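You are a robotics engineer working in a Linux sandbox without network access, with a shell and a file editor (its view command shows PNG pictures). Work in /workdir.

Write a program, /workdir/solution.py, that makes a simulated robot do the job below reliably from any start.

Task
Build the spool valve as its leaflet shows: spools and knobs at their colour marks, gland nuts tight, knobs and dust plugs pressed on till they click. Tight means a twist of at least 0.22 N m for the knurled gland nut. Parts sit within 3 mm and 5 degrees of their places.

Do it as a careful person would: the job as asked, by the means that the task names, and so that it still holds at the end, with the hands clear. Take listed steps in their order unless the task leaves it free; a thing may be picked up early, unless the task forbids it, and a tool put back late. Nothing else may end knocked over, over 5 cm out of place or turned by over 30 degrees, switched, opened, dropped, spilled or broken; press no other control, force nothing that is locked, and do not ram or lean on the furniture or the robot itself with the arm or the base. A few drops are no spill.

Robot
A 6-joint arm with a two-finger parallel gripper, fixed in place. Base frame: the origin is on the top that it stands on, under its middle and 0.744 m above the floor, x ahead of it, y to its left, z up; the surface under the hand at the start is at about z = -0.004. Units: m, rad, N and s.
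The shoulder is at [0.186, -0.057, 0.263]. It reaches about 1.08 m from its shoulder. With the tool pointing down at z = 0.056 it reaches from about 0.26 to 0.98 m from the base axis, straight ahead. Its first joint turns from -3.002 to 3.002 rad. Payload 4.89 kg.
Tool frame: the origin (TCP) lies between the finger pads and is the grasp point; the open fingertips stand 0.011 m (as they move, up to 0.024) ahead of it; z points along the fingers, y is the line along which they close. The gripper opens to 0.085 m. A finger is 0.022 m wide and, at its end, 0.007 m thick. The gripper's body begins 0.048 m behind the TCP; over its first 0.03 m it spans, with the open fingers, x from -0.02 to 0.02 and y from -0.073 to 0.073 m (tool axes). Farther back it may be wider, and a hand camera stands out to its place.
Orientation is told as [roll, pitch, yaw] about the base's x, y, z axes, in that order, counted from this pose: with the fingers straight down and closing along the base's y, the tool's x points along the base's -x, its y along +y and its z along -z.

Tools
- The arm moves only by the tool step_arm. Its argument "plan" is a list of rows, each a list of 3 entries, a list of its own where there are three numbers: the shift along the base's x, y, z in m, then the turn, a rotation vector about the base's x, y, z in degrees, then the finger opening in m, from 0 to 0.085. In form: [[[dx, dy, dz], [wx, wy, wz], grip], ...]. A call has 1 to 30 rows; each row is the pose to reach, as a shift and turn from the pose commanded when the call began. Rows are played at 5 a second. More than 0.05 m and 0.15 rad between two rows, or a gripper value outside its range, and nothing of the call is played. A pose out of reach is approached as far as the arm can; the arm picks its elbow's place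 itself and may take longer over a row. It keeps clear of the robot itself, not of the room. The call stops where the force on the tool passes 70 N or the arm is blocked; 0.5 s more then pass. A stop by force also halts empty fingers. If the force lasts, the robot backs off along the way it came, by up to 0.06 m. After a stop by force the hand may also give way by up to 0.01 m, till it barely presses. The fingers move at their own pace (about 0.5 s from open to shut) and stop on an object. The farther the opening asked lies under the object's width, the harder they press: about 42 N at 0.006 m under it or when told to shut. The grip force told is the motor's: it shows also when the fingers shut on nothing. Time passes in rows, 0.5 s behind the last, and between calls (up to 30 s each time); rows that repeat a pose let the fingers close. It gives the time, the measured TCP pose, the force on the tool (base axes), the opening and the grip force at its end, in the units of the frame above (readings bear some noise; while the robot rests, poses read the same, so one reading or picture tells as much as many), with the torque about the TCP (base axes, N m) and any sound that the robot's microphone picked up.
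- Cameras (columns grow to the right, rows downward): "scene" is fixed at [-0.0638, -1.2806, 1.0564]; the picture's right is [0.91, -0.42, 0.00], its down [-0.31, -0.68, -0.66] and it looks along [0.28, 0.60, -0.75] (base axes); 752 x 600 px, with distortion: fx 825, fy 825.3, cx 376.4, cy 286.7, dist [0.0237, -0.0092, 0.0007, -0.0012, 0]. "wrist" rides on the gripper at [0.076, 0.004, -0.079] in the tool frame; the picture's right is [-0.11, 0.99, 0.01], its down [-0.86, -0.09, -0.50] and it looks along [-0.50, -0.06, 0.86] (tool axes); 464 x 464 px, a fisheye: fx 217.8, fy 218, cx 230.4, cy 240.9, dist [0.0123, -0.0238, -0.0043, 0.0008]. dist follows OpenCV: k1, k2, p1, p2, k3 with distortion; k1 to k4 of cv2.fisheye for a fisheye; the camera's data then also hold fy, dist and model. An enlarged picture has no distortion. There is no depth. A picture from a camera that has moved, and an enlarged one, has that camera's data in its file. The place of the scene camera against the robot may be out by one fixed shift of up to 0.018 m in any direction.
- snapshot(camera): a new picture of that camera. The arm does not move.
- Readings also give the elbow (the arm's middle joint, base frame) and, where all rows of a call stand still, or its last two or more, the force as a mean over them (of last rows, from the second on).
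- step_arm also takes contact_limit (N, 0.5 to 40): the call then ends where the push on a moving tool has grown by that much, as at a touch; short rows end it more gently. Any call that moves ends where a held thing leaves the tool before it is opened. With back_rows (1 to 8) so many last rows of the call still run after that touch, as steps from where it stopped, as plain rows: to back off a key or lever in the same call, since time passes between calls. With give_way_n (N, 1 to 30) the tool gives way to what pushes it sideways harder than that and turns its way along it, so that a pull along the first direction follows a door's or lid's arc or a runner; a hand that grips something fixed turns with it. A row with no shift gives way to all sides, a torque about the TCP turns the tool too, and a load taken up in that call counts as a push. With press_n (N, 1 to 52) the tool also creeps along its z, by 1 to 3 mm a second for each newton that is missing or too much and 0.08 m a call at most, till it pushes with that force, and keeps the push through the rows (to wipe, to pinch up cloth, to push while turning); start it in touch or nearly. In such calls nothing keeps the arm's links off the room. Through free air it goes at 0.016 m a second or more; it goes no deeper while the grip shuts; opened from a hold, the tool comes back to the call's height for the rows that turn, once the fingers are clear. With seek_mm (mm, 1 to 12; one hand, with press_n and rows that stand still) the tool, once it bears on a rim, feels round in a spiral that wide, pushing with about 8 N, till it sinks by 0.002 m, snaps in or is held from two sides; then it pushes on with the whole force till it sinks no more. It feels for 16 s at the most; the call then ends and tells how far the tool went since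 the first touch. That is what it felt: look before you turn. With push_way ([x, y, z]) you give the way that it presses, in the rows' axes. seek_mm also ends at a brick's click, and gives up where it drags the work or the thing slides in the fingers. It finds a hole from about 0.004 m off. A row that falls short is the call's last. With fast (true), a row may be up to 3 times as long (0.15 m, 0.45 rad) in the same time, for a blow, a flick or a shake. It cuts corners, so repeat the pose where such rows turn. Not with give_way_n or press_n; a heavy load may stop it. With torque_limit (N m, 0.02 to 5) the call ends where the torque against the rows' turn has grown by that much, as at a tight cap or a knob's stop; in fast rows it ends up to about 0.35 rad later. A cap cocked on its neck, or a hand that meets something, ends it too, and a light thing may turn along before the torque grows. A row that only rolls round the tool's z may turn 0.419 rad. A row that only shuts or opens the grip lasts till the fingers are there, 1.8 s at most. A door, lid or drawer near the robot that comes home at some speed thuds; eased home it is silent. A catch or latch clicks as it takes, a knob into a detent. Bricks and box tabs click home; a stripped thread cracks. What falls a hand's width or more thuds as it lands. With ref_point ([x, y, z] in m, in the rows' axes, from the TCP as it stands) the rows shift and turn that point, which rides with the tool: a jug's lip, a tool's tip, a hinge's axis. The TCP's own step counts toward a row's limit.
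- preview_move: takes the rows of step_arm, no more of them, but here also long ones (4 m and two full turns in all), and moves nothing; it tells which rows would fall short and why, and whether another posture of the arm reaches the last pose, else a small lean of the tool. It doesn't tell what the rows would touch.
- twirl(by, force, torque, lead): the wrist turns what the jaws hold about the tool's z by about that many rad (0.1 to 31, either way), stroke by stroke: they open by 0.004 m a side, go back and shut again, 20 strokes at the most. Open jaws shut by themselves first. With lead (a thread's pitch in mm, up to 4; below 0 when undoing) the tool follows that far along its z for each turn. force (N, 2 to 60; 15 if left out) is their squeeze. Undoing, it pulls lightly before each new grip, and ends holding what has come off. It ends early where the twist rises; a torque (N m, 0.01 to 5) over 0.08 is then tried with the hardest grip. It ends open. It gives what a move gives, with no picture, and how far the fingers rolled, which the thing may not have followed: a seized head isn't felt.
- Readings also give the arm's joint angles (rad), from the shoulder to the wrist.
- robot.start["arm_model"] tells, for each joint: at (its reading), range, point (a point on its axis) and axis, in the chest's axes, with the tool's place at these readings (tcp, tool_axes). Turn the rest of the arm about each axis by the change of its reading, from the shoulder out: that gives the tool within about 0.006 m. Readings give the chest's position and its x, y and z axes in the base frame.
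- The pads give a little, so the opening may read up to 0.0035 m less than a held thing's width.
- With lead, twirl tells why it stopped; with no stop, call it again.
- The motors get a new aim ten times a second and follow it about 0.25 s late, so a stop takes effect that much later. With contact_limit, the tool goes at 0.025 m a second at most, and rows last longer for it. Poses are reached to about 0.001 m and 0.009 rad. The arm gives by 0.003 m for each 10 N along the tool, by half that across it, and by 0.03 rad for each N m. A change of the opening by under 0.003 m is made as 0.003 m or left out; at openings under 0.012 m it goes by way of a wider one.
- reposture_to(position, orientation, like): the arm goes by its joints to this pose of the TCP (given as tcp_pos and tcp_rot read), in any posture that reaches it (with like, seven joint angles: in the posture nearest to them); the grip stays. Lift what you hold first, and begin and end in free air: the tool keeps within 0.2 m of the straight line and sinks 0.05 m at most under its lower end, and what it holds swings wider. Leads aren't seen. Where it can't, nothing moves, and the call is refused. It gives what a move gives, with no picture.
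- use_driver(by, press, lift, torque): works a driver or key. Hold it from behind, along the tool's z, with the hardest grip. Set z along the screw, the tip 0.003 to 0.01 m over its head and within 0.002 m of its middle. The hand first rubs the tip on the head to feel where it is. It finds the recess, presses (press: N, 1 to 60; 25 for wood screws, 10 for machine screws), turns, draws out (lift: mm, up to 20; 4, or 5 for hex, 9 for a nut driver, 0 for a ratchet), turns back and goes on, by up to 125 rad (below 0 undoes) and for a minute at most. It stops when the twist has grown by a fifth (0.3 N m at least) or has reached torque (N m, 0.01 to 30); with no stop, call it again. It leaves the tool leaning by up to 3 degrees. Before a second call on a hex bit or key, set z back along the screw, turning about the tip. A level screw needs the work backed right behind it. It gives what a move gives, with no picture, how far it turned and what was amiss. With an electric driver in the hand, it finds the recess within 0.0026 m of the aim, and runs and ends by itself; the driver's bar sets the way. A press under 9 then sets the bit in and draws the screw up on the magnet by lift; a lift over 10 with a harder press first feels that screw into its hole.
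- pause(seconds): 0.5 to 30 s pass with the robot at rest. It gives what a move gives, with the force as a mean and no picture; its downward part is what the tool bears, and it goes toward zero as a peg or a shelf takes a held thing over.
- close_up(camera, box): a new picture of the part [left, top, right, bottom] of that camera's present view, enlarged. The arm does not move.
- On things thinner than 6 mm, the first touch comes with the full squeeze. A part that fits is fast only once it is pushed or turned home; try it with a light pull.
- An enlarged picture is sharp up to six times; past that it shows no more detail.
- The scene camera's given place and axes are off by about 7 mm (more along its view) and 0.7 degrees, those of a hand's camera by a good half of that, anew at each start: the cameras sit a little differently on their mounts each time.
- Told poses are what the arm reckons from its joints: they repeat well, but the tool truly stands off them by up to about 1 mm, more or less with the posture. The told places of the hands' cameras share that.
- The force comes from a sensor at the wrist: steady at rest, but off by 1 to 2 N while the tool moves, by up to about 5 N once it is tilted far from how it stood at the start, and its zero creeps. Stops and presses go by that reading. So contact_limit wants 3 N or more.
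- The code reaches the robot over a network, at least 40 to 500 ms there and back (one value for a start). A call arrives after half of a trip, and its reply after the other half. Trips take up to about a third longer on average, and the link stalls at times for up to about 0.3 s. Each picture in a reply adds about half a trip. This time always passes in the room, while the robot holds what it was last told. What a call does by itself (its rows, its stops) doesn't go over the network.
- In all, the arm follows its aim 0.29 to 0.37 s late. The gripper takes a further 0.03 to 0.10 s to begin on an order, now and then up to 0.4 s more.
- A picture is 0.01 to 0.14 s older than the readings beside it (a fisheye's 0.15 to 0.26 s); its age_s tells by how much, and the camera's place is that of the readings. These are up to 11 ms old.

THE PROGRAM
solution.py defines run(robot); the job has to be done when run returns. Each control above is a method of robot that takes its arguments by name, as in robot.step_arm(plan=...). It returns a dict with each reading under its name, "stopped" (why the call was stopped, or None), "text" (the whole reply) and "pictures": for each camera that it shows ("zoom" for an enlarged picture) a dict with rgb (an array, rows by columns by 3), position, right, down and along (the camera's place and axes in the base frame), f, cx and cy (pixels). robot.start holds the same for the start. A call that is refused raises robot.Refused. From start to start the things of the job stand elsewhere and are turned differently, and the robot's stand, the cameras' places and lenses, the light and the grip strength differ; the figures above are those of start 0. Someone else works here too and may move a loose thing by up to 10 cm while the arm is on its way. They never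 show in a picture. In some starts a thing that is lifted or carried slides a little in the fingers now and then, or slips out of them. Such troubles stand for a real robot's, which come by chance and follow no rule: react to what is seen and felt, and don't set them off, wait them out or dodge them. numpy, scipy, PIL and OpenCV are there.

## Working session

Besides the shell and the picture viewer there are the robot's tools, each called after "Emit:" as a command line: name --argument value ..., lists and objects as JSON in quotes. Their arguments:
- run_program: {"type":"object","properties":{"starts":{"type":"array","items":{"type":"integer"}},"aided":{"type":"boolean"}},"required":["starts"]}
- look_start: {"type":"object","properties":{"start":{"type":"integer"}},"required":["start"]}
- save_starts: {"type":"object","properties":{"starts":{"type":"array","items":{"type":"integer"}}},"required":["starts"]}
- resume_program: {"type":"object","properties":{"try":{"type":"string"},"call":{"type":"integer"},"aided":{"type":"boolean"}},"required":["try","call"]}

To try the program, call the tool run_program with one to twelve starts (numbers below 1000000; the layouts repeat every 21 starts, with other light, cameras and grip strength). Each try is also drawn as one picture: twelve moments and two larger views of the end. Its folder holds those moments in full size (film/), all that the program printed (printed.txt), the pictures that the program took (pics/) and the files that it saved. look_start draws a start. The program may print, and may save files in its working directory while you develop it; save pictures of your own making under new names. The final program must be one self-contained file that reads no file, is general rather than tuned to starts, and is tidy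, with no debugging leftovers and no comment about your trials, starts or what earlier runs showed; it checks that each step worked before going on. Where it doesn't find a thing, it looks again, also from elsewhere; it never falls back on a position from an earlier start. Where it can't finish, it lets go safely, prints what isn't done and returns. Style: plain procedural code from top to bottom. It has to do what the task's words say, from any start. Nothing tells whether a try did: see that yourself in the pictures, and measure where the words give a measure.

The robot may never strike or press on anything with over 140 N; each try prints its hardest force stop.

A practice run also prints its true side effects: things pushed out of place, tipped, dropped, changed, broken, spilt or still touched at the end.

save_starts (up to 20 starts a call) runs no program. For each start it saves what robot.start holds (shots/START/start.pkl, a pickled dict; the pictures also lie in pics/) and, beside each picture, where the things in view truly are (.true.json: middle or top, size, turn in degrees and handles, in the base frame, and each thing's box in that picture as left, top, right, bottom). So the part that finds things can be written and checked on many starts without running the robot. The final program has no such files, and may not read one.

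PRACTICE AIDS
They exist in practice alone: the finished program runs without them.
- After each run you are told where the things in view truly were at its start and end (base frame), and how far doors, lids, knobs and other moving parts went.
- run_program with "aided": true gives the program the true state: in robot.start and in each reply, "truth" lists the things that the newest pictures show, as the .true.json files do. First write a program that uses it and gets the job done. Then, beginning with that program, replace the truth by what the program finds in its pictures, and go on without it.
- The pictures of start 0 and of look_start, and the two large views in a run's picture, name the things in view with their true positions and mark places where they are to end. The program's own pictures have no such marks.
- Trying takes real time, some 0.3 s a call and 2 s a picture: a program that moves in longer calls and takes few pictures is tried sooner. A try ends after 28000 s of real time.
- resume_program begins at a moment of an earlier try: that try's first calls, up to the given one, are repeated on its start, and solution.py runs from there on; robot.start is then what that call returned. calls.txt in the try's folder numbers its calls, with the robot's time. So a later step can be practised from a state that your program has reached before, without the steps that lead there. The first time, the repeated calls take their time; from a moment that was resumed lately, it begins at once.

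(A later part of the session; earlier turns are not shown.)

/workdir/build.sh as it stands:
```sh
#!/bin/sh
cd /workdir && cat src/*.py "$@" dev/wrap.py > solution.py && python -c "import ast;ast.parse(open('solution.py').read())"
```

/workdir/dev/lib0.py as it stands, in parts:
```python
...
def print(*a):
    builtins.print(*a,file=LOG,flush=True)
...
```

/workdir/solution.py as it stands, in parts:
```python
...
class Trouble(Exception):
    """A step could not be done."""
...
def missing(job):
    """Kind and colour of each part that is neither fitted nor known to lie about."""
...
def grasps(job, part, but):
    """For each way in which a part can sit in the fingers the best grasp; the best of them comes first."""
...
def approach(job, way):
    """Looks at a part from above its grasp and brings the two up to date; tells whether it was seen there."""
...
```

View /workdir/runs/020_start64/film.png

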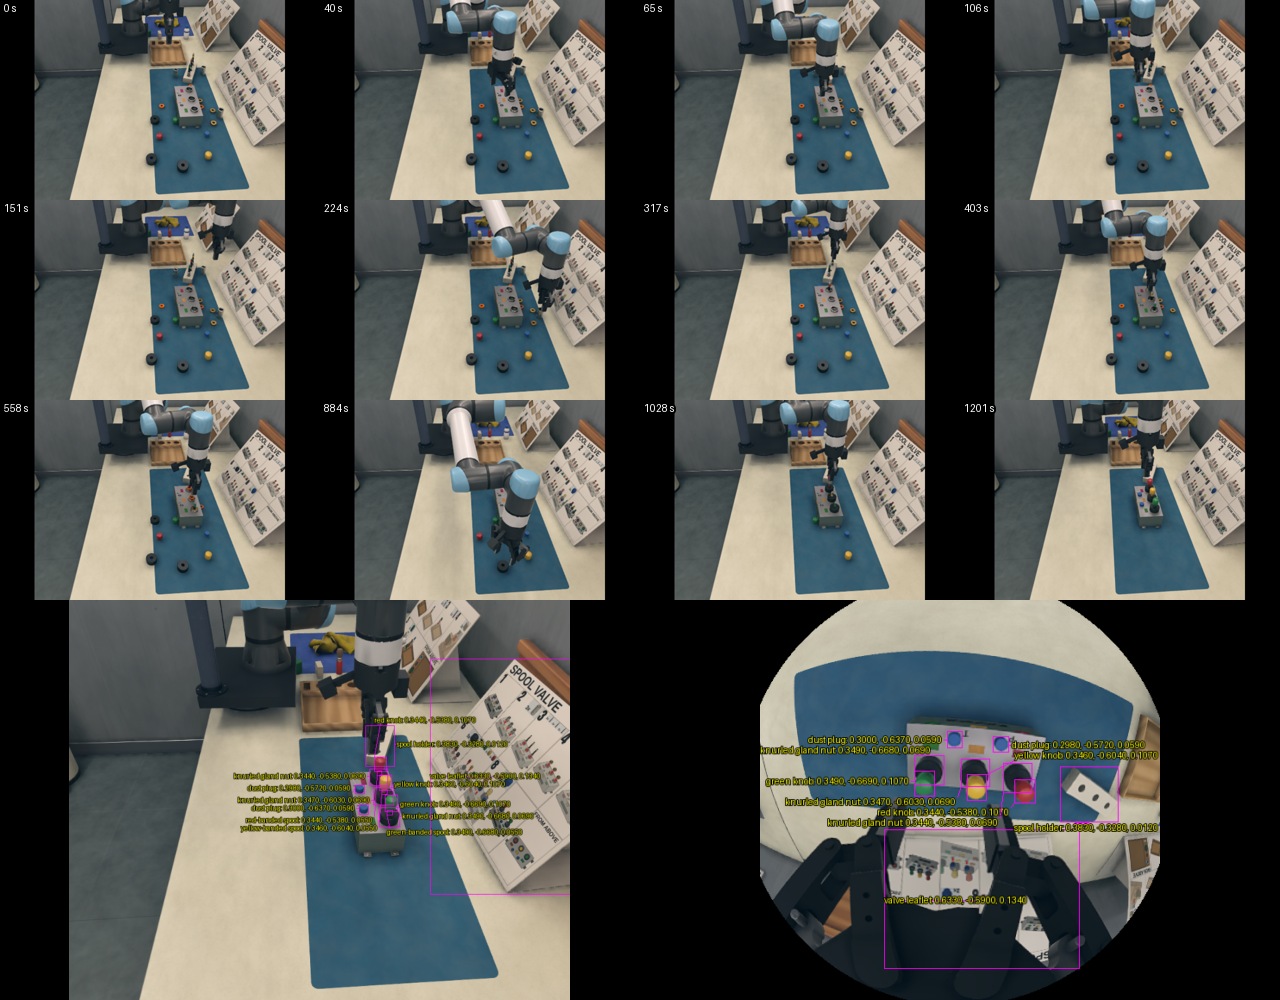

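Emit:
run_program --starts '[10,11,12,13,14,15]'

```text
start 10: the program ran to its end; ended at 1004 s after 422 calls; force stops 0; side effects: none; picture: runs/021_start10/film.png
truly, at the start (base frame, m): steel sleeve middle [0.163, -0.541, 0.022], turned -126.0 degrees; brass guide bush middle [0.382, -0.449, 0.002], turned 44.0 degrees; seal ring middle [0.424, -0.527, 0.001], turned -1.0 degrees; red-banded spool middle [0.388, -0.273, 0.051], turned 114.0 degrees; steel sleeve middle [0.207, -0.377, 0.022], turned 116.0 degrees; brass guide bush middle [0.238, -0.753, 0.002], turned 174.0 degrees; seal ring middle [0.405, -0.595, 0.001], turned 155.0 degrees; yellow-banded spool middle [0.327, -0.356, 0.051], turned -86.0 degrees; steel sleeve middle [0.196, -0.285, 0.022], turned 180.0 degrees; brass guide bush middle [0.44, -0.171, 0.002], turned -90.0 degrees; seal ring middle [0.162, -0.805, 0.001], turned -22.0 degrees; green-banded spool middle [0.358, -0.314, 0.051], turned -22.0 degrees; knurled gland nut middle [0.339, -0.71, 0.007], turned 59.0 degrees; red knob middle [0.244, -0.838, 0.011], turned 108.0 degrees; knurled gland nut middle [0.256, -0.907, 0.007], turned 117.0 degrees; yellow knob middle [0.154, -0.416, 0.011], turned 18.0 degrees
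truly, at the end (base frame, m): red-banded spool middle [0.315, -0.459, 0.053], turned 104.0 degrees; yellow-banded spool middle [0.316, -0.522, 0.053], turned -96.0 degrees; green-banded spool middle [0.317, -0.586, 0.053], turned -22.0 degrees; knurled gland nut middle [0.315, -0.458, 0.067], turned -11.0 degrees; red knob middle [0.315, -0.459, 0.104], turned 104.0 degrees; knurled gland nut middle [0.317, -0.586, 0.067], turned -5.0 degrees; yellow knob middle [0.316, -0.522, 0.104], turned 17.0 degrees; knurled gland nut middle [0.316, -0.522, 0.067], turned -84.0 degrees; green knob middle [0.317, -0.586, 0.104], turned 59.0 degrees; dust plug middle [0.269, -0.554, 0.057], turned 46.0 degrees; dust plug middle [0.269, -0.49, 0.057], turned -78.0 degrees; spool holder middle [0.358, -0.314, 0.011], turned -126.0 degrees; valve leaflet middle [0.592, -0.5, 0.122], turned -92.0 degrees
The valve is built.

start 11: the program ran to its end; ended at 1100 s after 442 calls; force stops 0; side effects: none; picture: runs/021_start11/film.png
truly, at the start (base frame, m): steel sleeve middle [0.649, -0.161, 0.025], turned -167.0 degrees; brass guide bush middle [0.704, -0.237, 0.004], turned -40.0 degrees; seal ring middle [0.331, -0.087, 0.003], turned 164.0 degrees; red-banded spool middle [0.442, 0.012, 0.056], turned 175.0 degrees; steel sleeve middle [0.365, -0.259, 0.025], turned -121.0 degrees; brass guide bush middle [0.786, -0.499, 0.004], turned 124.0 degrees; seal ring middle [0.619, -0.08, 0.003], turned -3.0 degrees; yellow-banded spool middle [0.529, -0.055, 0.056], turned -24.0 degrees; steel sleeve middle [0.51, -0.354, 0.025], turned 21.0 degrees; brass guide bush middle [0.401, -0.211, 0.004], turned 81.0 degrees; seal ring middle [0.358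, 0.031, 0.003], turned -24.0 degrees; green-banded spool middle [0.485, -0.021, 0.056], turned 106.0 degrees; knurled gland nut middle [0.427, -0.094, 0.009], turned -19.0 degrees; red knob middle [0.644, -0.284, 0.013], turned 73.0 degrees; knurled gland nut middle [0.818, -0.261, 0.009], turned 136.0 degrees; yellow knob middle [0.613, -0.451, 0.013], turned 71.0 degrees
truly, at the end (base frame, m): red-banded spool middle [0.508, -0.116, 0.058], turned 175.0 degrees; yellow-banded spool middle [0.558, -0.162, 0.058], turned -24.0 degrees; green-banded spool middle [0.607, -0.208, 0.058], turned 107.0 degrees; knurled gland nut middle [0.607, -0.209, 0.073], turned 64.0 degrees; red knob middle [0.508, -0.116, 0.113], turned 153.0 degrees; knurled gland nut middle [0.557, -0.162, 0.073], turned -54.0 degrees; yellow knob middle [0.558, -0.162, 0.113], turned 71.0 degrees; knurled gland nut middle [0.508, -0.116, 0.073], turned -61.0 degrees; green knob middle [0.607, -0.208, 0.113], turned -142.0 degrees; dust plug middle [0.548, -0.222, 0.063], turned 16.0 degrees; dust plug middle [0.499, -0.175, 0.063], turned -64.0 degrees; spool holder middle [0.485, -0.021, 0.014], turned -38.0 degrees; valve leaflet middle [0.743, 0.072, 0.133], turned -44.0 degrees
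The valve is built.

start 12: the program ran to its end; ended at 753 s after 373 calls; force stops 0; side effects: none; picture: runs/021_start12/film.png
truly, at the start (base frame, m): steel sleeve middle [0.181, -0.278, 0.023], turned -109.0 degrees; brass guide bush middle [0.438, -0.62, 0.002], turned -117.0 degrees; seal ring middle [0.392, -0.492, 0.001], turned -17.0 degrees; red-banded spool middle [0.391, -0.226, 0.054], turned 107.0 degrees; steel sleeve middle [0.285, -0.358, 0.023], turned 62.0 degrees; brass guide bush middle [0.424, -0.411, 0.002], turned -62.0 degrees; seal ring middle [0.475, -0.815, 0.001], turned 59.0 degrees; yellow-banded spool middle [0.381, -0.28, 0.054], turned 51.0 degrees; steel sleeve middle [0.226, -0.368, 0.023], turned 140.0 degrees; brass guide bush middle [0.434, -0.342, 0.002], turned 136.0 degrees; seal ring middle [0.291, -0.216, 0.001], turned 140.0 degrees; green-banded spool middle [0.372, -0.334, 0.054], turned -25.0 degrees; knurled gland nut middle [0.299, -0.919, 0.007], turned 84.0 degrees; red knob middle [0.213, -0.461, 0.011], turned 1.0 degrees; knurled gland nut middle [0.17, -0.616, 0.007], turned -153.0 degrees; yellow knob middle [0.171, -0.436, 0.011], turned -111.0 degrees
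truly, at the end (base frame, m): brass guide bush middle [0.335, -0.598, 0.062], turned -138.0 degrees; seal ring middle [0.332, -0.463, 0.072], turned 162.0 degrees; red-banded spool middle [0.332, -0.463, 0.056], turned 86.0 degrees; brass guide bush middle [0.332, -0.463, 0.062], turned -56.0 degrees; seal ring middle [0.475, -0.815, 0.001], turned 59.0 degrees; yellow-banded spool middle [0.334, -0.531, 0.056], turned 52.0 degrees; brass guide bush middle [0.334, -0.531, 0.062], turned 139.0 degrees; seal ring middle [0.291, -0.216, 0.001], turned 140.0 degrees; green-banded spool middle [0.335, -0.598, 0.056], turned -26.0 degrees; knurled gland nut middle [0.299, -0.919, 0.007], turned 84.0 degrees; red knob middle [0.213, -0.461, 0.011], turned 1.0 degrees; knurled gland nut middle [0.17, -0.616, 0.007], turned -153.0 degrees; yellow knob middle [0.171, -0.436, 0.011], turned -111.0 degrees; knurled gland nut middle [0.389, -0.763, 0.007], turned 56.0 degrees; green knob middle [0.304, -0.843, 0.011], turned 171.0 degrees; dust plug middle [0.176, -0.752, 0.007], turned 72.0 degrees
Stopped, because the seal at yellow was not found. Not done: seal at yellow, seal at green, nut at red, nut at yellow, nut at green, knob at red, knob at yellow, knob at green, plug in port P, plug in port T.

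start 13: the program ran to its end; ended at 1207 s after 476 calls; force stops 0; side effects: none; picture: runs/021_start13/film.png
truly, at the start (base frame, m): steel sleeve middle [0.511, -0.171, 0.024], turned 82.0 degrees; brass guide bush middle [0.279, -0.63, 0.004], turned -110.0 degrees; seal ring middle [0.464, -0.578, 0.003], turned -106.0 degrees; red-banded spool middle [0.425, -0.359, 0.054], turned -70.0 degrees; steel sleeve middle [0.284, -0.361, 0.024], turned 58.0 degrees; brass guide bush middle [0.564, -0.599, 0.004], turned 97.0 degrees; seal ring middle [0.232, -0.567, 0.003], turned 47.0 degrees; yellow-banded spool middle [0.401, -0.256, 0.054], turned 80.0 degrees; steel sleeve middle [0.498, -0.378, 0.024], turned -71.0 degrees; brass guide bush middle [0.466, -0.503, 0.004], turned 77.0 degrees; seal ring middle [0.305, -0.537, 0.003], turned 94.0 degrees; green-banded spool middle [0.413, -0.308, 0.054], turned 93.0 degrees; knurled gland nut middle [0.229, -0.74, 0.009], turned -154.0 degrees; red knob middle [0.466, -0.864, 0.012], turned -72.0 degrees; knurled gland nut middle [0.327, -0.713, 0.009], turned 124.0 degrees; yellow knob middle [0.335, -0.407, 0.012], turned 180.0 degrees
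truly, at the end (base frame, m): red-banded spool middle [0.401, -0.486, 0.056], turned -69.0 degrees; yellow-banded spool middle [0.408, -0.55, 0.056], turned 80.0 degrees; knurled gland nut middle [0.4, -0.486, 0.07], turned 16.0 degrees; red knob middle [0.401, -0.486, 0.108], turned 170.0 degrees; knurled gland nut middle [0.408, -0.551, 0.07], turned -59.0 degrees; yellow knob middle [0.408, -0.55, 0.108], turned 110.0 degrees; knurled gland nut middle [0.415, -0.616, 0.07], turned -176.0 degrees; green knob middle [0.415, -0.616, 0.108], turned 154.0 degrees; dust plug middle [0.356, -0.524, 0.06], turned -29.0 degrees; dust plug middle [0.364, -0.589, 0.06], turned 150.0 degrees; spool holder middle [0.413, -0.308, 0.013], turned -77.0 degrees; valve leaflet middle [0.683, -0.473, 0.124], turned -79.0 degrees
The valve is built.

start 14: the program ran to its end; ended at 1363 s after 582 calls; force stops 0; side effects: none; picture: runs/021_start14/film.png
truly, at the start (base frame, m): steel sleeve middle [0.529, -0.503, 0.021], turned 143.0 degrees; brass guide bush middle [0.432, -0.413, 0.002], turned 47.0 degrees; seal ring middle [0.298, -0.484, 0.001], turned -57.0 degrees; red-banded spool middle [0.445, -0.284, 0.05], turned -116.0 degrees; steel sleeve middle [0.307, -0.308, 0.021], turned 116.0 degrees; brass guide bush middle [0.358, -0.679, 0.002], turned 4.0 degrees; seal ring middle [0.231, -0.6, 0.001], turned 121.0 degrees; yellow-banded spool middle [0.437, -0.233, 0.05], turned -45.0 degrees; steel sleeve middle [0.256, -0.406, 0.021], turned 17.0 degrees; brass guide bush middle [0.442, -0.369, 0.002], turned 73.0 degrees; seal ring middle [0.582, -0.828, 0.001], turned 49.0 degrees; green-banded spool middle [0.428, -0.183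, 0.05], turned 171.0 degrees; knurled gland nut middle [0.261, -0.716, 0.007], turned 94.0 degrees; red knob middle [0.42, -0.62, 0.01], turned 42.0 degrees; knurled gland nut middle [0.367, -0.805, 0.007], turned -173.0 degrees; yellow knob middle [0.229, -0.446, 0.01], turned -69.0 degrees
truly, at the end (base frame, m): yellow-banded spool middle [0.397, -0.494, 0.052], turned -45.0 degrees; knurled gland nut middle [0.397, -0.494, 0.066], turned -147.0 degrees; red knob middle [0.391, -0.432, 0.103], turned 123.0 degrees; knurled gland nut middle [0.391, -0.431, 0.066], turned -95.0 degrees; yellow knob middle [0.397, -0.494, 0.103], turned -73.0 degrees; knurled gland nut middle [0.402, -0.557, 0.066], turned 45.0 degrees; green knob middle [0.403, -0.557, 0.103], turned 65.0 degrees; dust plug middle [0.353, -0.53, 0.057], turned 102.0 degrees; dust plug middle [0.348, -0.467, 0.057], turned 83.0 degrees; valve leaflet middle [0.685, -0.57, 0.121], turned -78.0 degrees; spool holder middle [0.437, -0.233, 0.011], turned -80.0 degrees
The valve is built.

start 15: the program ran to its end; ended at 1101 s after 417 calls; force stops 0; side effects: none; picture: runs/021_start15/film.png
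truly, at the start (base frame, m): steel sleeve middle [0.618, -0.167, 0.022], turned -55.0 degrees; brass guide bush middle [0.223, -0.473, 0.001], turned -176.0 degrees; seal ring middle [0.336, -0.198, 0.0], turned 62.0 degrees; red-banded spool middle [0.664, -0.424, 0.053], turned -12.0 degrees; steel sleeve middle [0.491, -0.495, 0.022], turned -27.0 degrees; brass guide bush middle [0.402, -0.441, 0.001], turned -22.0 degrees; seal ring middle [0.497, -0.278, 0.0], turned -84.0 degrees; yellow-banded spool middle [0.773, -0.438, 0.053], turned -168.0 degrees; steel sleeve middle [0.781, -0.222, 0.022], turned -59.0 degrees; brass guide bush middle [0.585, -0.447, 0.001], turned -176.0 degrees; seal ring middle [0.69, -0.205, 0.0], turned 27.0 degrees; green-banded spool middle [0.719, -0.431, 0.053], turned 83.0 degrees; knurled gland nut middle [0.4, -0.234, 0.006], turned 139.0 degrees; red knob middle [0.205, -0.378, 0.01], turned 49.0 degrees; knurled gland nut middle [0.314, -0.334, 0.006], turned -39.0 degrees; yellow knob middle [0.559, -0.198, 0.01], turned -101.0 degrees
truly, at the end (base frame, m): red-banded spool middle [0.534, -0.367, 0.055], turned -12.0 degrees; yellow-banded spool middle [0.465, -0.365, 0.055], turned -168.0 degrees; green-banded spool middle [0.398, -0.363, 0.055], turned 82.0 degrees; knurled gland nut middle [0.465, -0.365, 0.069], turned -57.0 degrees; red knob middle [0.534, -0.367, 0.11], turned 50.0 degrees; knurled gland nut middle [0.398, -0.363, 0.069], turned 38.0 degrees; yellow knob middle [0.466, -0.365, 0.11], turned -101.0 degrees; knurled gland nut middle [0.533, -0.367, 0.069], turned -70.0 degrees; green knob middle [0.398, -0.363, 0.11], turned -168.0 degrees; dust plug middle [0.501, -0.316, 0.06], turned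 158.0 degrees; dust plug middle [0.433, -0.314, 0.06], turned -140.0 degrees; valve leaflet middle [0.519, -0.657, 0.136], turned 177.0 degrees; spool holder middle [0.719, -0.431, 0.011], turned 173.0 degrees
The valve is built.
```

View /workdir/runs/021_start12/film.png

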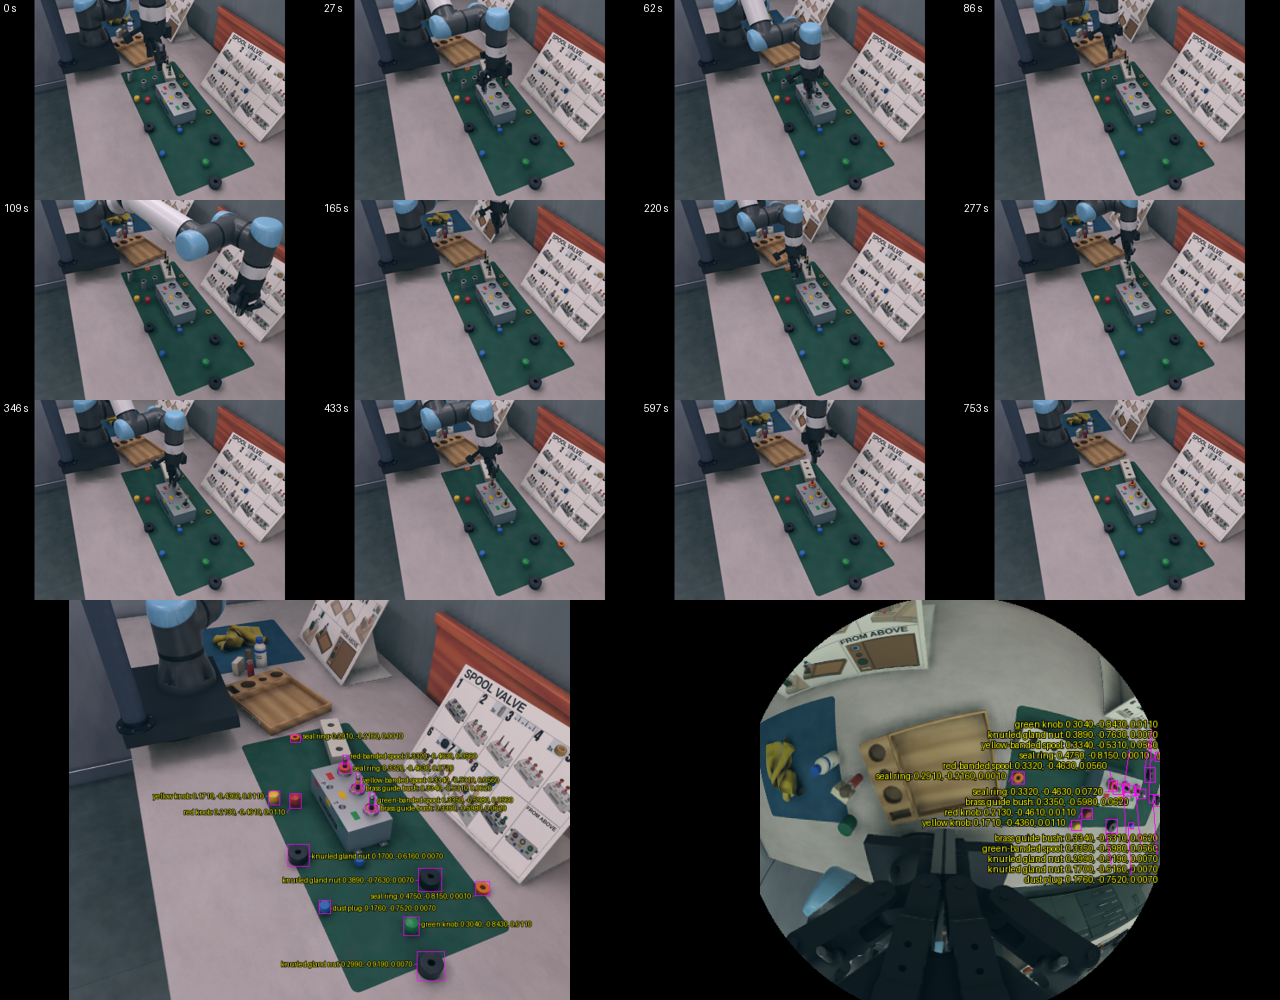

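```bash
cd /workdir && cp solution.py /tmp/solution_021.py; for d in runs/020_* runs/021_*; do echo $d pauses $(grep -c pause $d/calls.txt) snapshots $(grep -c snapshot $d/calls.txt); done; cat dev/wrap.py | cut -c1-220; cat dev/t28.py | cut -c1-220; cat dev/survey_main.py | head -30 | cut -c1-200
```

```text
runs/020_start64 pauses 0 snapshots 20
runs/020_start65 pauses 0 snapshots 28
runs/020_start66 pauses 0 snapshots 20
runs/020_start67 pauses 0 snapshots 20
runs/020_start68 pauses 1 snapshots 28
runs/020_start69 pauses 0 snapshots 20
runs/020_start70 pauses 0 snapshots 20
runs/021_start10 pauses 1 snapshots 20
runs/021_start11 pauses 1 snapshots 28
runs/021_start12 pauses 0 snapshots 90
runs/021_start13 pauses 0 snapshots 28
runs/021_start14 pauses 4 snapshots 52
runs/021_start15 pauses 0 snapshots 20


# ======== practice wrapper ========
import pickle as _pk, time as _tm, traceback as _tb, os as _os, sys as _sys
_LOG=open('log.txt','w')
_N=[0]
def _fmt(x):
    if isinstance(x,np.ndarray): return str(np.round(x.astype(float),4).tolist())
    if isinstance(x,(float,np.floating)): return '%.4g'%x
    if isinstance(x,dict) and 'kind' in x: return '<%s %s %s ax%s %s>'%(x['kind'],x['colour'] or '',_fmt(x['middle']),np.round(x['axis'],3).tolist(),' '.join('%s=%s'%(k,_fmt(x[k])) for k in ('fit','score','hue','sat','pa
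    if isinstance(x,(list,tuple)): return '['+', '.join(map(_fmt,x))+']'
    return str(x)
def dbg(*a):
    print('#%d'%_N[0],*map(_fmt,a),file=_LOG,flush=True)
class _Proxy:
    def __init__(s,robot): s._r=robot; s.Refused=robot.Refused; s.start=robot.start; s._rec=[s._strip(robot.start)]
    def _strip(s,r): return {k:({c:{a:b for a,b in p.items() if a!='rgb'} for c,p in v.items()} if k=='pictures' else v) for k,v in r.items()}
    def __getattr__(s,name):
        def f(**kw):
            t=_tm.time(); r=getattr(s._r,name)(**kw); _N[0]+=1
            s._rec.append(dict(s._strip(r),_call=name,_kw=kw))
            st=[x.name for x in _tb.extract_stack()[:-1]]; st=[x for x in st[st.index('run')+2:] if x not in('play','close_picture')]
            if 'tcp_pos' in r:
                skip=('stops so','clock','tcp_','ft_force','wrist_t','finger_gap','grasp_f','joint','elbow','chest','mean force')
                ex=[l.replace("the force on the tool changed by as much as was asked; the commanded pose now lies on the row's line, as far along as the tool got",'CONTACT') for l in r['text'].split('\n') if not l.starts
                print('  %d'%_N[0],'/'.join(st[-3:]),{k:(len(v) if k=='plan' else v) for k,v in kw.items()},'t',r['clock'],r['tcp_pos'],r['tcp_rot'],'F',r.get('mean force',r['ft_force']),'Tz',r['wrist_torque'][2],'g',r['
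            else: print('  %d'%_N[0],'/'.join(st[-3:]),name,r['text'][:150] if name=='preview_move' else '',file=_LOG,flush=True)
            if 'truth' in r: _TRUTH[:]=r['truth']
            return r
        return f
_TRUTH=[];_JOB=[]
_run=run
_fit_part=fit_part
def fit_part(job,seat):
    k=next(i for i,x in enumerate(job['seats']) if x is seat)
    _pk.dump(({a:b for a,b in job.items() if a not in('robot','backdrop')},k),open('state_%d.pkl'%_N[0],'wb')); dbg('STEP',k,seat['name'])
    return _fit_part(job,seat)
def resumed(robot,path):
    job,k=_pk.load(open(path,'rb')); job['robot']=robot; job['now']=robot.start; _JOB.append(job); _N[0]=int(path.split('_')[-1][:-4])
    return job,k
def run(robot):
    p=_Proxy(robot); t=_tm.time(); c=_tm.process_time()
    try: _run(p)
    except BaseException:
        dbg(_tb.format_exc()); raise
    finally:
        dbg('real',_tm.time()-t,'cpu',_tm.process_time()-c); _pk.dump(p._rec,open('rec.pkl','wb'))
        if _JOB: _pk.dump({k:v for k,v in _JOB[0].items() if k not in('robot','backdrop')},open('job.pkl','wb'))
exec(open('/workdir/dev/common.py').read())
_TRUTH=[]
def inspect(job,lead): dbg('  lead',lead); return lead if lead['score']>0.55 and not lies(lead) else None
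_d=dbg; dbg=lambda *a: _d(*a) if a[0]!='FOUND' else None
for arg in sys.argv[1:]:
    run,a=arg.split(':'); a=int(a)
    R=Replay(run); job=dict(R.job); fitted=[p for p in job['fitted'] if p['kind']=='neck']+[part_at(job,job['seats'][0])]
    job.update(failed=[],doubted=[],backdrop=[],leaflet=np.zeros((0,3)),places=[],rack=[],unreached=[],fitted=list(job['necks']))
    W=[i for i,r in enumerate(R.rec) if i and 'wrist' in r['pictures']]
    idx=W[:20]
    wide_views=lambda job,poses:[compared(job,dict(R.view(i),tool=None)) for i in idx]
    t=time.time(); survey(job); print(run,len(job['loose']),missing(job),time.time()-t,len(job['leaflet']),len(job['rack']))
    if a:
        idx=[i for i in W if i>a][:20]; job['fitted']=fitted
        t=time.time(); survey(job); print(run,len(job['loose']),missing(job),time.time()-t)

def new_job(robot):
    job = {"robot": robot, "now": robot.start, "grip": 0.085, "error": np.zeros(6), "table": 0.0, "held": None,
           "lens": robot.start["pictures"]["wrist"], "heard": [], "loose": [], "fitted": [], "boxes": [], "necks": [], "ports": [],
           "clutter": np.zeros((0, 3))}
    job["aim"] = position, axes = tool_pose(job)
    wrist = as_view(job["lens"])
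    job["mount"] = ((wrist["eye"] - position) @ axes, axes.T @ wrist["axes"])
    job["shoulder"] = np.add(robot.start["chest position"], robot.start["arm_model"]["point"][0])
    return job

def run(robot):
    job=new_job(robot)
    dbg(_os.path.exists('/workdir/dev/h0.npy'),_os.getcwd())
    measure_body(job)
    dbg('CAL',job['error'],job['origin'],job['scale'],job['table'],job['white'],job['colours'])
    measure_seats(job)
    pics=[];tr=[]
    for back,alongs in ((-0.11,np.arange(-0.32,0.41,0.08)),(0.085,np.arange(0.40,-0.33,-0.08))):
        for a in alongs:
            travel(job,*camera_over(job,at_height(on_body(job,a,back,0),job['table']+0.27),job['front']),grip=0,rest=3)
            pics.append(wide_view(job)['picture'])
            tr.append(list(_TRUTH))
    _pk.dump((pics,dict({k:v for k,v in job.items() if k!='robot'},truth=tr)),open('survey.pkl','wb'))
```

```bash
cd /workdir && cat > dev/only_survey.py <<'EOF'

# ======== practice harness: survey and one close look at each kind ========
def fit_part(job,seat):
    print('missing',missing(job),'white',job['white'].round(2))
    done=set()
    for part in list(job['loose']):
        key=(part['kind'],part['colour'])
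        if key in done: continue
        done.add(key)
        ways=grasps(job,part,part)
        if not ways or not approach(job,ways[0]): print('not seen',key,bool(ways))
    job['seats']=[]
    raise Trouble('only a survey')
EOF
./build.sh dev/only_survey.py; wc -l solution.py
```

```text
1816 solution.py
```

Emit:
run_program --starts '[12,31,32,33,34,35,36]' --aided true

```text
start 12: the program ran to its end; ended at 240 s after 108 calls; force stops 0; side effects: none; picture: runs/022_start12/film.png
truly, at the start (base frame, m): steel sleeve middle [0.181, -0.278, 0.023], turned -109.0 degrees; brass guide bush middle [0.438, -0.62, 0.002], turned -117.0 degrees; seal ring middle [0.392, -0.492, 0.001], turned -17.0 degrees; red-banded spool middle [0.391, -0.226, 0.054], turned 107.0 degrees; steel sleeve middle [0.285, -0.358, 0.023], turned 62.0 degrees; brass guide bush middle [0.424, -0.411, 0.002], turned -62.0 degrees; seal ring middle [0.475, -0.815, 0.001], turned 59.0 degrees; yellow-banded spool middle [0.381, -0.28, 0.054], turned 51.0 degrees; steel sleeve middle [0.226, -0.368, 0.023], turned 140.0 degrees; brass guide bush middle [0.434, -0.342, 0.002], turned 136.0 degrees; seal ring middle [0.291, -0.216, 0.001], turned 140.0 degrees; green-banded spool middle [0.372, -0.334, 0.054], turned -25.0 degrees; knurled gland nut middle [0.299, -0.919, 0.007], turned 84.0 degrees; red knob middle [0.213, -0.461, 0.011], turned 1.0 degrees; knurled gland nut middle [0.17, -0.616, 0.007], turned -153.0 degrees; yellow knob middle [0.171, -0.436, 0.011], turned -111.0 degrees
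truly, at the end (base frame, m): steel sleeve middle [0.181, -0.278, 0.023], turned -109.0 degrees; brass guide bush middle [0.438, -0.62, 0.002], turned -117.0 degrees; seal ring middle [0.392, -0.492, 0.001], turned -17.0 degrees; red-banded spool middle [0.391, -0.226, 0.054], turned 107.0 degrees; steel sleeve middle [0.285, -0.358, 0.023], turned 62.0 degrees; brass guide bush middle [0.424, -0.411, 0.002], turned -62.0 degrees; seal ring middle [0.475, -0.815, 0.001], turned 59.0 degrees; yellow-banded spool middle [0.381, -0.28, 0.054], turned 51.0 degrees; steel sleeve middle [0.226, -0.368, 0.023], turned 140.0 degrees; brass guide bush middle [0.434, -0.342, 0.002], turned 136.0 degrees; seal ring middle [0.291, -0.216, 0.001], turned 140.0 degrees; green-banded spool middle [0.372, -0.334, 0.054], turned -25.0 degrees; knurled gland nut middle [0.299, -0.919, 0.007], turned 84.0 degrees; red knob middle [0.213, -0.461, 0.011], turned 1.0 degrees; knurled gland nut middle [0.17, -0.616, 0.007], turned -153.0 degrees; yellow knob middle [0.171, -0.436, 0.011], turned -111.0 degrees
missing [('seal', None), ('seal', None)] white [0.97 0.98 1.05]
Stopped, because only a survey. Not done: the whole valve.

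start 31: the program ran to its end; ended at 215 s after 104 calls; force stops 0; side effects: none; picture: runs/022_start31/film.png
truly, at the start (base frame, m): steel sleeve middle [0.163, -0.541, 0.022], turned -126.0 degrees; brass guide bush middle [0.382, -0.449, 0.002], turned 44.0 degrees; seal ring middle [0.424, -0.527, 0.001], turned -1.0 degrees; red-banded spool middle [0.388, -0.273, 0.051], turned 114.0 degrees; steel sleeve middle [0.207, -0.377, 0.022], turned 116.0 degrees; brass guide bush middle [0.238, -0.753, 0.002], turned 174.0 degrees; seal ring middle [0.405, -0.595, 0.001], turned 155.0 degrees; yellow-banded spool middle [0.327, -0.356, 0.051], turned -86.0 degrees; steel sleeve middle [0.196, -0.285, 0.022], turned 180.0 degrees; brass guide bush middle [0.44, -0.171, 0.002], turned -90.0 degrees; seal ring middle [0.162, -0.805, 0.001], turned -22.0 degrees; green-banded spool middle [0.358, -0.314, 0.051], turned -22.0 degrees; knurled gland nut middle [0.339, -0.71, 0.007], turned 59.0 degrees; red knob middle [0.244, -0.838, 0.011], turned 108.0 degrees; knurled gland nut middle [0.256, -0.907, 0.007], turned 117.0 degrees; yellow knob middle [0.154, -0.416, 0.011], turned 18.0 degrees
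truly, at the end (base frame, m): steel sleeve middle [0.163, -0.541, 0.022], turned -126.0 degrees; brass guide bush middle [0.382, -0.449, 0.002], turned 44.0 degrees; seal ring middle [0.424, -0.527, 0.001], turned -1.0 degrees; red-banded spool middle [0.388, -0.273, 0.051], turned 114.0 degrees; steel sleeve middle [0.207, -0.377, 0.022], turned 116.0 degrees; brass guide bush middle [0.238, -0.753, 0.002], turned 174.0 degrees; seal ring middle [0.405, -0.595, 0.001], turned 155.0 degrees; yellow-banded spool middle [0.327, -0.356, 0.051], turned -86.0 degrees; steel sleeve middle [0.196, -0.285, 0.022], turned 180.0 degrees; brass guide bush middle [0.44, -0.171, 0.002], turned -90.0 degrees; seal ring middle [0.162, -0.805, 0.001], turned -22.0 degrees; green-banded spool middle [0.358, -0.314, 0.051], turned -22.0 degrees; knurled gland nut middle [0.339, -0.71, 0.007], turned 59.0 degrees; red knob middle [0.244, -0.838, 0.011], turned 108.0 degrees; knurled gland nut middle [0.256, -0.907, 0.007], turned 117.0 degrees; yellow knob middle [0.154, -0.416, 0.011], turned 18.0 degrees
missing [] white [0.98 1.04 0.98]
Stopped, because only a survey. Not done: the whole valve.

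start 32: the program ran to its end; ended at 247 s after 104 calls; force stops 0; side effects: none; picture: runs/022_start32/film.png
truly, at the start (base frame, m): steel sleeve middle [0.649, -0.161, 0.025], turned -167.0 degrees; brass guide bush middle [0.704, -0.237, 0.004], turned -40.0 degrees; seal ring middle [0.331, -0.087, 0.003], turned 164.0 degrees; red-banded spool middle [0.442, 0.012, 0.056], turned 175.0 degrees; steel sleeve middle [0.365, -0.259, 0.025], turned -121.0 degrees; brass guide bush middle [0.786, -0.499, 0.004], turned 124.0 degrees; seal ring middle [0.619, -0.08, 0.003], turned -3.0 degrees; yellow-banded spool middle [0.529, -0.055, 0.056], turned -24.0 degrees; steel sleeve middle [0.51, -0.354, 0.025], turned 21.0 degrees; brass guide bush middle [0.401, -0.211, 0.004], turned 81.0 degrees; seal ring middle [0.358, 0.031, 0.003], turned -24.0 degrees; green-banded spool middle [0.485, -0.021, 0.056], turned 106.0 degrees; knurled gland nut middle [0.427, -0.094, 0.009], turned -19.0 degrees; red knob middle [0.644, -0.284, 0.013], turned 73.0 degrees; knurled gland nut middle [0.818, -0.261, 0.009], turned 136.0 degrees; yellow knob middle [0.613, -0.451, 0.013], turned 71.0 degrees
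truly, at the end (base frame, m): steel sleeve middle [0.649, -0.161, 0.025], turned -167.0 degrees; brass guide bush middle [0.704, -0.237, 0.004], turned -40.0 degrees; seal ring middle [0.331, -0.087, 0.003], turned 164.0 degrees; red-banded spool middle [0.442, 0.012, 0.056], turned 175.0 degrees; steel sleeve middle [0.365, -0.259, 0.025], turned -121.0 degrees; brass guide bush middle [0.786, -0.499, 0.004], turned 124.0 degrees; seal ring middle [0.619, -0.08, 0.003], turned -3.0 degrees; yellow-banded spool middle [0.529, -0.055, 0.056], turned -24.0 degrees; steel sleeve middle [0.51, -0.354, 0.025], turned 21.0 degrees; brass guide bush middle [0.401, -0.211, 0.004], turned 81.0 degrees; seal ring middle [0.358, 0.031, 0.003], turned -24.0 degrees; green-banded spool middle [0.485, -0.021, 0.056], turned 106.0 degrees; knurled gland nut middle [0.427, -0.094, 0.009], turned -19.0 degrees; red knob middle [0.644, -0.284, 0.013], turned 73.0 degrees; knurled gland nut middle [0.818, -0.261, 0.009], turned 136.0 degrees; yellow knob middle [0.613, -0.451, 0.013], turned 71.0 degrees
missing [] white [1.   1.01 0.99]
Stopped, because only a survey. Not done: the whole valve.

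start 33: the program ran to its end; ended at 240 s after 106 calls; force stops 0; side effects: none; picture: runs/022_start33/film.png
truly, at the start (base frame, m): steel sleeve middle [0.181, -0.278, 0.023], turned -109.0 degrees; brass guide bush middle [0.438, -0.62, 0.002], turned -117.0 degrees; seal ring middle [0.392, -0.492, 0.001], turned -17.0 degrees; red-banded spool middle [0.391, -0.226, 0.054], turned 107.0 degrees; steel sleeve middle [0.285, -0.358, 0.023], turned 62.0 degrees; brass guide bush middle [0.424, -0.411, 0.002], turned -62.0 degrees; seal ring middle [0.475, -0.815, 0.001], turned 59.0 degrees; yellow-banded spool middle [0.381, -0.28, 0.054], turned 51.0 degrees; steel sleeve middle [0.226, -0.368, 0.023], turned 140.0 degrees; brass guide bush middle [0.434, -0.342, 0.002], turned 136.0 degrees; seal ring middle [0.291, -0.216, 0.001], turned 140.0 degrees; green-banded spool middle [0.372, -0.334, 0.054], turned -25.0 degrees; knurled gland nut middle [0.299, -0.919, 0.007], turned 84.0 degrees; red knob middle [0.213, -0.461, 0.011], turned 1.0 degrees; knurled gland nut middle [0.17, -0.616, 0.007], turned -153.0 degrees; yellow knob middle [0.171, -0.436, 0.011], turned -111.0 degrees
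truly, at the end (base frame, m): steel sleeve middle [0.181, -0.278, 0.023], turned -109.0 degrees; brass guide bush middle [0.438, -0.62, 0.002], turned -117.0 degrees; seal ring middle [0.392, -0.492, 0.001], turned -17.0 degrees; red-banded spool middle [0.391, -0.226, 0.054], turned 107.0 degrees; steel sleeve middle [0.285, -0.358, 0.023], turned 62.0 degrees; brass guide bush middle [0.424, -0.411, 0.002], turned -62.0 degrees; seal ring middle [0.475, -0.815, 0.001], turned 59.0 degrees; yellow-banded spool middle [0.381, -0.28, 0.054], turned 51.0 degrees; steel sleeve middle [0.226, -0.368, 0.023], turned 140.0 degrees; brass guide bush middle [0.434, -0.342, 0.002], turned 136.0 degrees; seal ring middle [0.291, -0.216, 0.001], turned 140.0 degrees; green-banded spool middle [0.372, -0.334, 0.054], turned -25.0 degrees; knurled gland nut middle [0.299, -0.919, 0.007], turned 84.0 degrees; red knob middle [0.213, -0.461, 0.011], turned 1.0 degrees; knurled gland nut middle [0.17, -0.616, 0.007], turned -153.0 degrees; yellow knob middle [0.171, -0.436, 0.011], turned -111.0 degrees
missing [] white [1. 1. 1.]
Stopped, because only a survey. Not done: the whole valve.

start 34: the program ran to its end; ended at 262 s after 109 calls; force stops 0; side effects: none; picture: runs/022_start34/film.png
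truly, at the start (base frame, m): steel sleeve middle [0.511, -0.171, 0.024], turned 82.0 degrees; brass guide bush middle [0.279, -0.63, 0.004], turned -110.0 degrees; red-banded spool middle [0.425, -0.359, 0.054], turned -70.0 degrees; steel sleeve middle [0.284, -0.361, 0.024], turned 58.0 degrees; brass guide bush middle [0.564, -0.599, 0.004], turned 97.0 degrees; seal ring middle [0.232, -0.567, 0.003], turned 47.0 degrees; yellow-banded spool middle [0.401, -0.256, 0.054], turned 80.0 degrees; steel sleeve middle [0.498, -0.378, 0.024], turned -71.0 degrees; brass guide bush middle [0.466, -0.503, 0.004], turned 77.0 degrees; seal ring middle [0.305, -0.537, 0.003], turned 94.0 degrees; green-banded spool middle [0.413, -0.308, 0.054], turned 93.0 degrees; knurled gland nut middle [0.229, -0.74, 0.009], turned -154.0 degrees; red knob middle [0.466, -0.864, 0.012], turned -72.0 degrees; knurled gland nut middle [0.327, -0.713, 0.009], turned 124.0 degrees; yellow knob middle [0.335, -0.407, 0.012], turned 180.0 degrees; knurled gland nut middle [0.375, -0.948, 0.009], turned -92.0 degrees
truly, at the end (base frame, m): steel sleeve middle [0.511, -0.171, 0.024], turned 82.0 degrees; brass guide bush middle [0.279, -0.63, 0.004], turned -110.0 degrees; seal ring middle [0.464, -0.578, 0.003], turned -106.0 degrees; red-banded spool middle [0.425, -0.359, 0.054], turned -70.0 degrees; steel sleeve middle [0.284, -0.361, 0.024], turned 58.0 degrees; brass guide bush middle [0.564, -0.599, 0.004], turned 97.0 degrees; seal ring middle [0.232, -0.567, 0.003], turned 47.0 degrees; yellow-banded spool middle [0.401, -0.256, 0.054], turned 80.0 degrees; steel sleeve middle [0.498, -0.378, 0.024], turned -71.0 degrees; brass guide bush middle [0.466, -0.503, 0.004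], turned 77.0 degrees; seal ring middle [0.305, -0.537, 0.003], turned 94.0 degrees; green-banded spool middle [0.413, -0.308, 0.054], turned 93.0 degrees; knurled gland nut middle [0.229, -0.74, 0.009], turned -154.0 degrees; red knob middle [0.466, -0.864, 0.012], turned -72.0 degrees; knurled gland nut middle [0.327, -0.713, 0.009], turned 124.0 degrees; yellow knob middle [0.335, -0.407, 0.012], turned 180.0 degrees
missing [] white [0.99 1.   1.01]
Stopped, because only a survey. Not done: the whole valve.

start 35: the program ran to its end; ended at 258 s after 114 calls; force stops 0; side effects: none; picture: runs/022_start35/film.png
truly, at the start (base frame, m): steel sleeve middle [0.529, -0.503, 0.021], turned 143.0 degrees; brass guide bush middle [0.432, -0.413, 0.002], turned 47.0 degrees; seal ring middle [0.298, -0.484, 0.001], turned -57.0 degrees; red-banded spool middle [0.445, -0.284, 0.05], turned -116.0 degrees; steel sleeve middle [0.307, -0.308, 0.021], turned 116.0 degrees; brass guide bush middle [0.358, -0.679, 0.002], turned 4.0 degrees; seal ring middle [0.231, -0.6, 0.001], turned 121.0 degrees; yellow-banded spool middle [0.437, -0.233, 0.05], turned -45.0 degrees; steel sleeve middle [0.256, -0.406, 0.021], turned 17.0 degrees; brass guide bush middle [0.442, -0.369, 0.002], turned 73.0 degrees; seal ring middle [0.582, -0.828, 0.001], turned 49.0 degrees; green-banded spool middle [0.428, -0.183, 0.05], turned 171.0 degrees; knurled gland nut middle [0.261, -0.716, 0.007], turned 94.0 degrees; red knob middle [0.42, -0.62, 0.01], turned 42.0 degrees; knurled gland nut middle [0.367, -0.805, 0.007], turned -173.0 degrees; yellow knob middle [0.229, -0.446, 0.01], turned -69.0 degrees
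truly, at the end (base frame, m): steel sleeve middle [0.529, -0.503, 0.021], turned 143.0 degrees; brass guide bush middle [0.432, -0.413, 0.002], turned 47.0 degrees; seal ring middle [0.298, -0.484, 0.001], turned -57.0 degrees; red-banded spool middle [0.445, -0.284, 0.05], turned -116.0 degrees; steel sleeve middle [0.307, -0.308, 0.021], turned 116.0 degrees; brass guide bush middle [0.358, -0.679, 0.002], turned 4.0 degrees; seal ring middle [0.231, -0.6, 0.001], turned 121.0 degrees; yellow-banded spool middle [0.437, -0.233, 0.05], turned -45.0 degrees; steel sleeve middle [0.256, -0.406, 0.021], turned 17.0 degrees; brass guide bush middle [0.442, -0.369, 0.002], turned 73.0 degrees; seal ring middle [0.582, -0.828, 0.001], turned 49.0 degrees; green-banded spool middle [0.428, -0.183, 0.05], turned 171.0 degrees; knurled gland nut middle [0.261, -0.716, 0.007], turned 94.0 degrees; red knob middle [0.42, -0.62, 0.01], turned 42.0 degrees; knurled gland nut middle [0.367, -0.805, 0.007], turned -173.0 degrees; yellow knob middle [0.229, -0.446, 0.01], turned -69.0 degrees
missing [] white [1.02 1.04 0.94]
Stopped, because only a survey. Not done: the whole valve.

start 36: the program ran to its end; ended at 291 s after 122 calls; force stops 0; side effects: none; picture: runs/022_start36/film.png
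truly, at the start (base frame, m): steel sleeve middle [0.618, -0.167, 0.022], turned -55.0 degrees; brass guide bush middle [0.223, -0.473, 0.001], turned -176.0 degrees; seal ring middle [0.336, -0.198, 0.0], turned 62.0 degrees; red-banded spool middle [0.664, -0.424, 0.053], turned -12.0 degrees; steel sleeve middle [0.491, -0.495, 0.022], turned -27.0 degrees; brass guide bush middle [0.402, -0.441, 0.001], turned -22.0 degrees; seal ring middle [0.497, -0.278, 0.0], turned -84.0 degrees; yellow-banded spool middle [0.773, -0.438, 0.053], turned -168.0 degrees; steel sleeve middle [0.781, -0.222, 0.022], turned -59.0 degrees; brass guide bush middle [0.585, -0.447, 0.001], turned -176.0 degrees; seal ring middle [0.69, -0.205, 0.0], turned 27.0 degrees; green-banded spool middle [0.719, -0.431, 0.053], turned 83.0 degrees; knurled gland nut middle [0.4, -0.234, 0.006], turned 139.0 degrees; red knob middle [0.205, -0.378, 0.01], turned 49.0 degrees; knurled gland nut middle [0.314, -0.334, 0.006], turned -39.0 degrees; yellow knob middle [0.559, -0.198, 0.01], turned -101.0 degrees
truly, at the end (base frame, m): steel sleeve middle [0.618, -0.167, 0.022], turned -55.0 degrees; brass guide bush middle [0.223, -0.473, 0.001], turned -176.0 degrees; seal ring middle [0.336, -0.198, 0.0], turned 62.0 degrees; red-banded spool middle [0.664, -0.424, 0.053], turned -12.0 degrees; steel sleeve middle [0.491, -0.495, 0.022], turned -27.0 degrees; brass guide bush middle [0.402, -0.441, 0.001], turned -22.0 degrees; seal ring middle [0.497, -0.278, 0.0], turned -84.0 degrees; yellow-banded spool middle [0.773, -0.438, 0.053], turned -168.0 degrees; steel sleeve middle [0.781, -0.222, 0.022], turned -59.0 degrees; brass guide bush middle [0.585, -0.447, 0.001], turned -176.0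 degrees; seal ring middle [0.69, -0.205, 0.0], turned 27.0 degrees; green-banded spool middle [0.719, -0.431, 0.053], turned 83.0 degrees; knurled gland nut middle [0.4, -0.234, 0.006], turned 139.0 degrees; red knob middle [0.237, -0.31, 0.01], turned 53.0 degrees; knurled gland nut middle [0.314, -0.334, 0.006], turned -39.0 degrees; yellow knob middle [0.559, -0.198, 0.01], turned -101.0 degrees
missing [('seal', None)] white [1.02 0.99 0.99]
not seen ('knob', 'red') True
Stopped, because only a survey. Not done: the whole valve.
```

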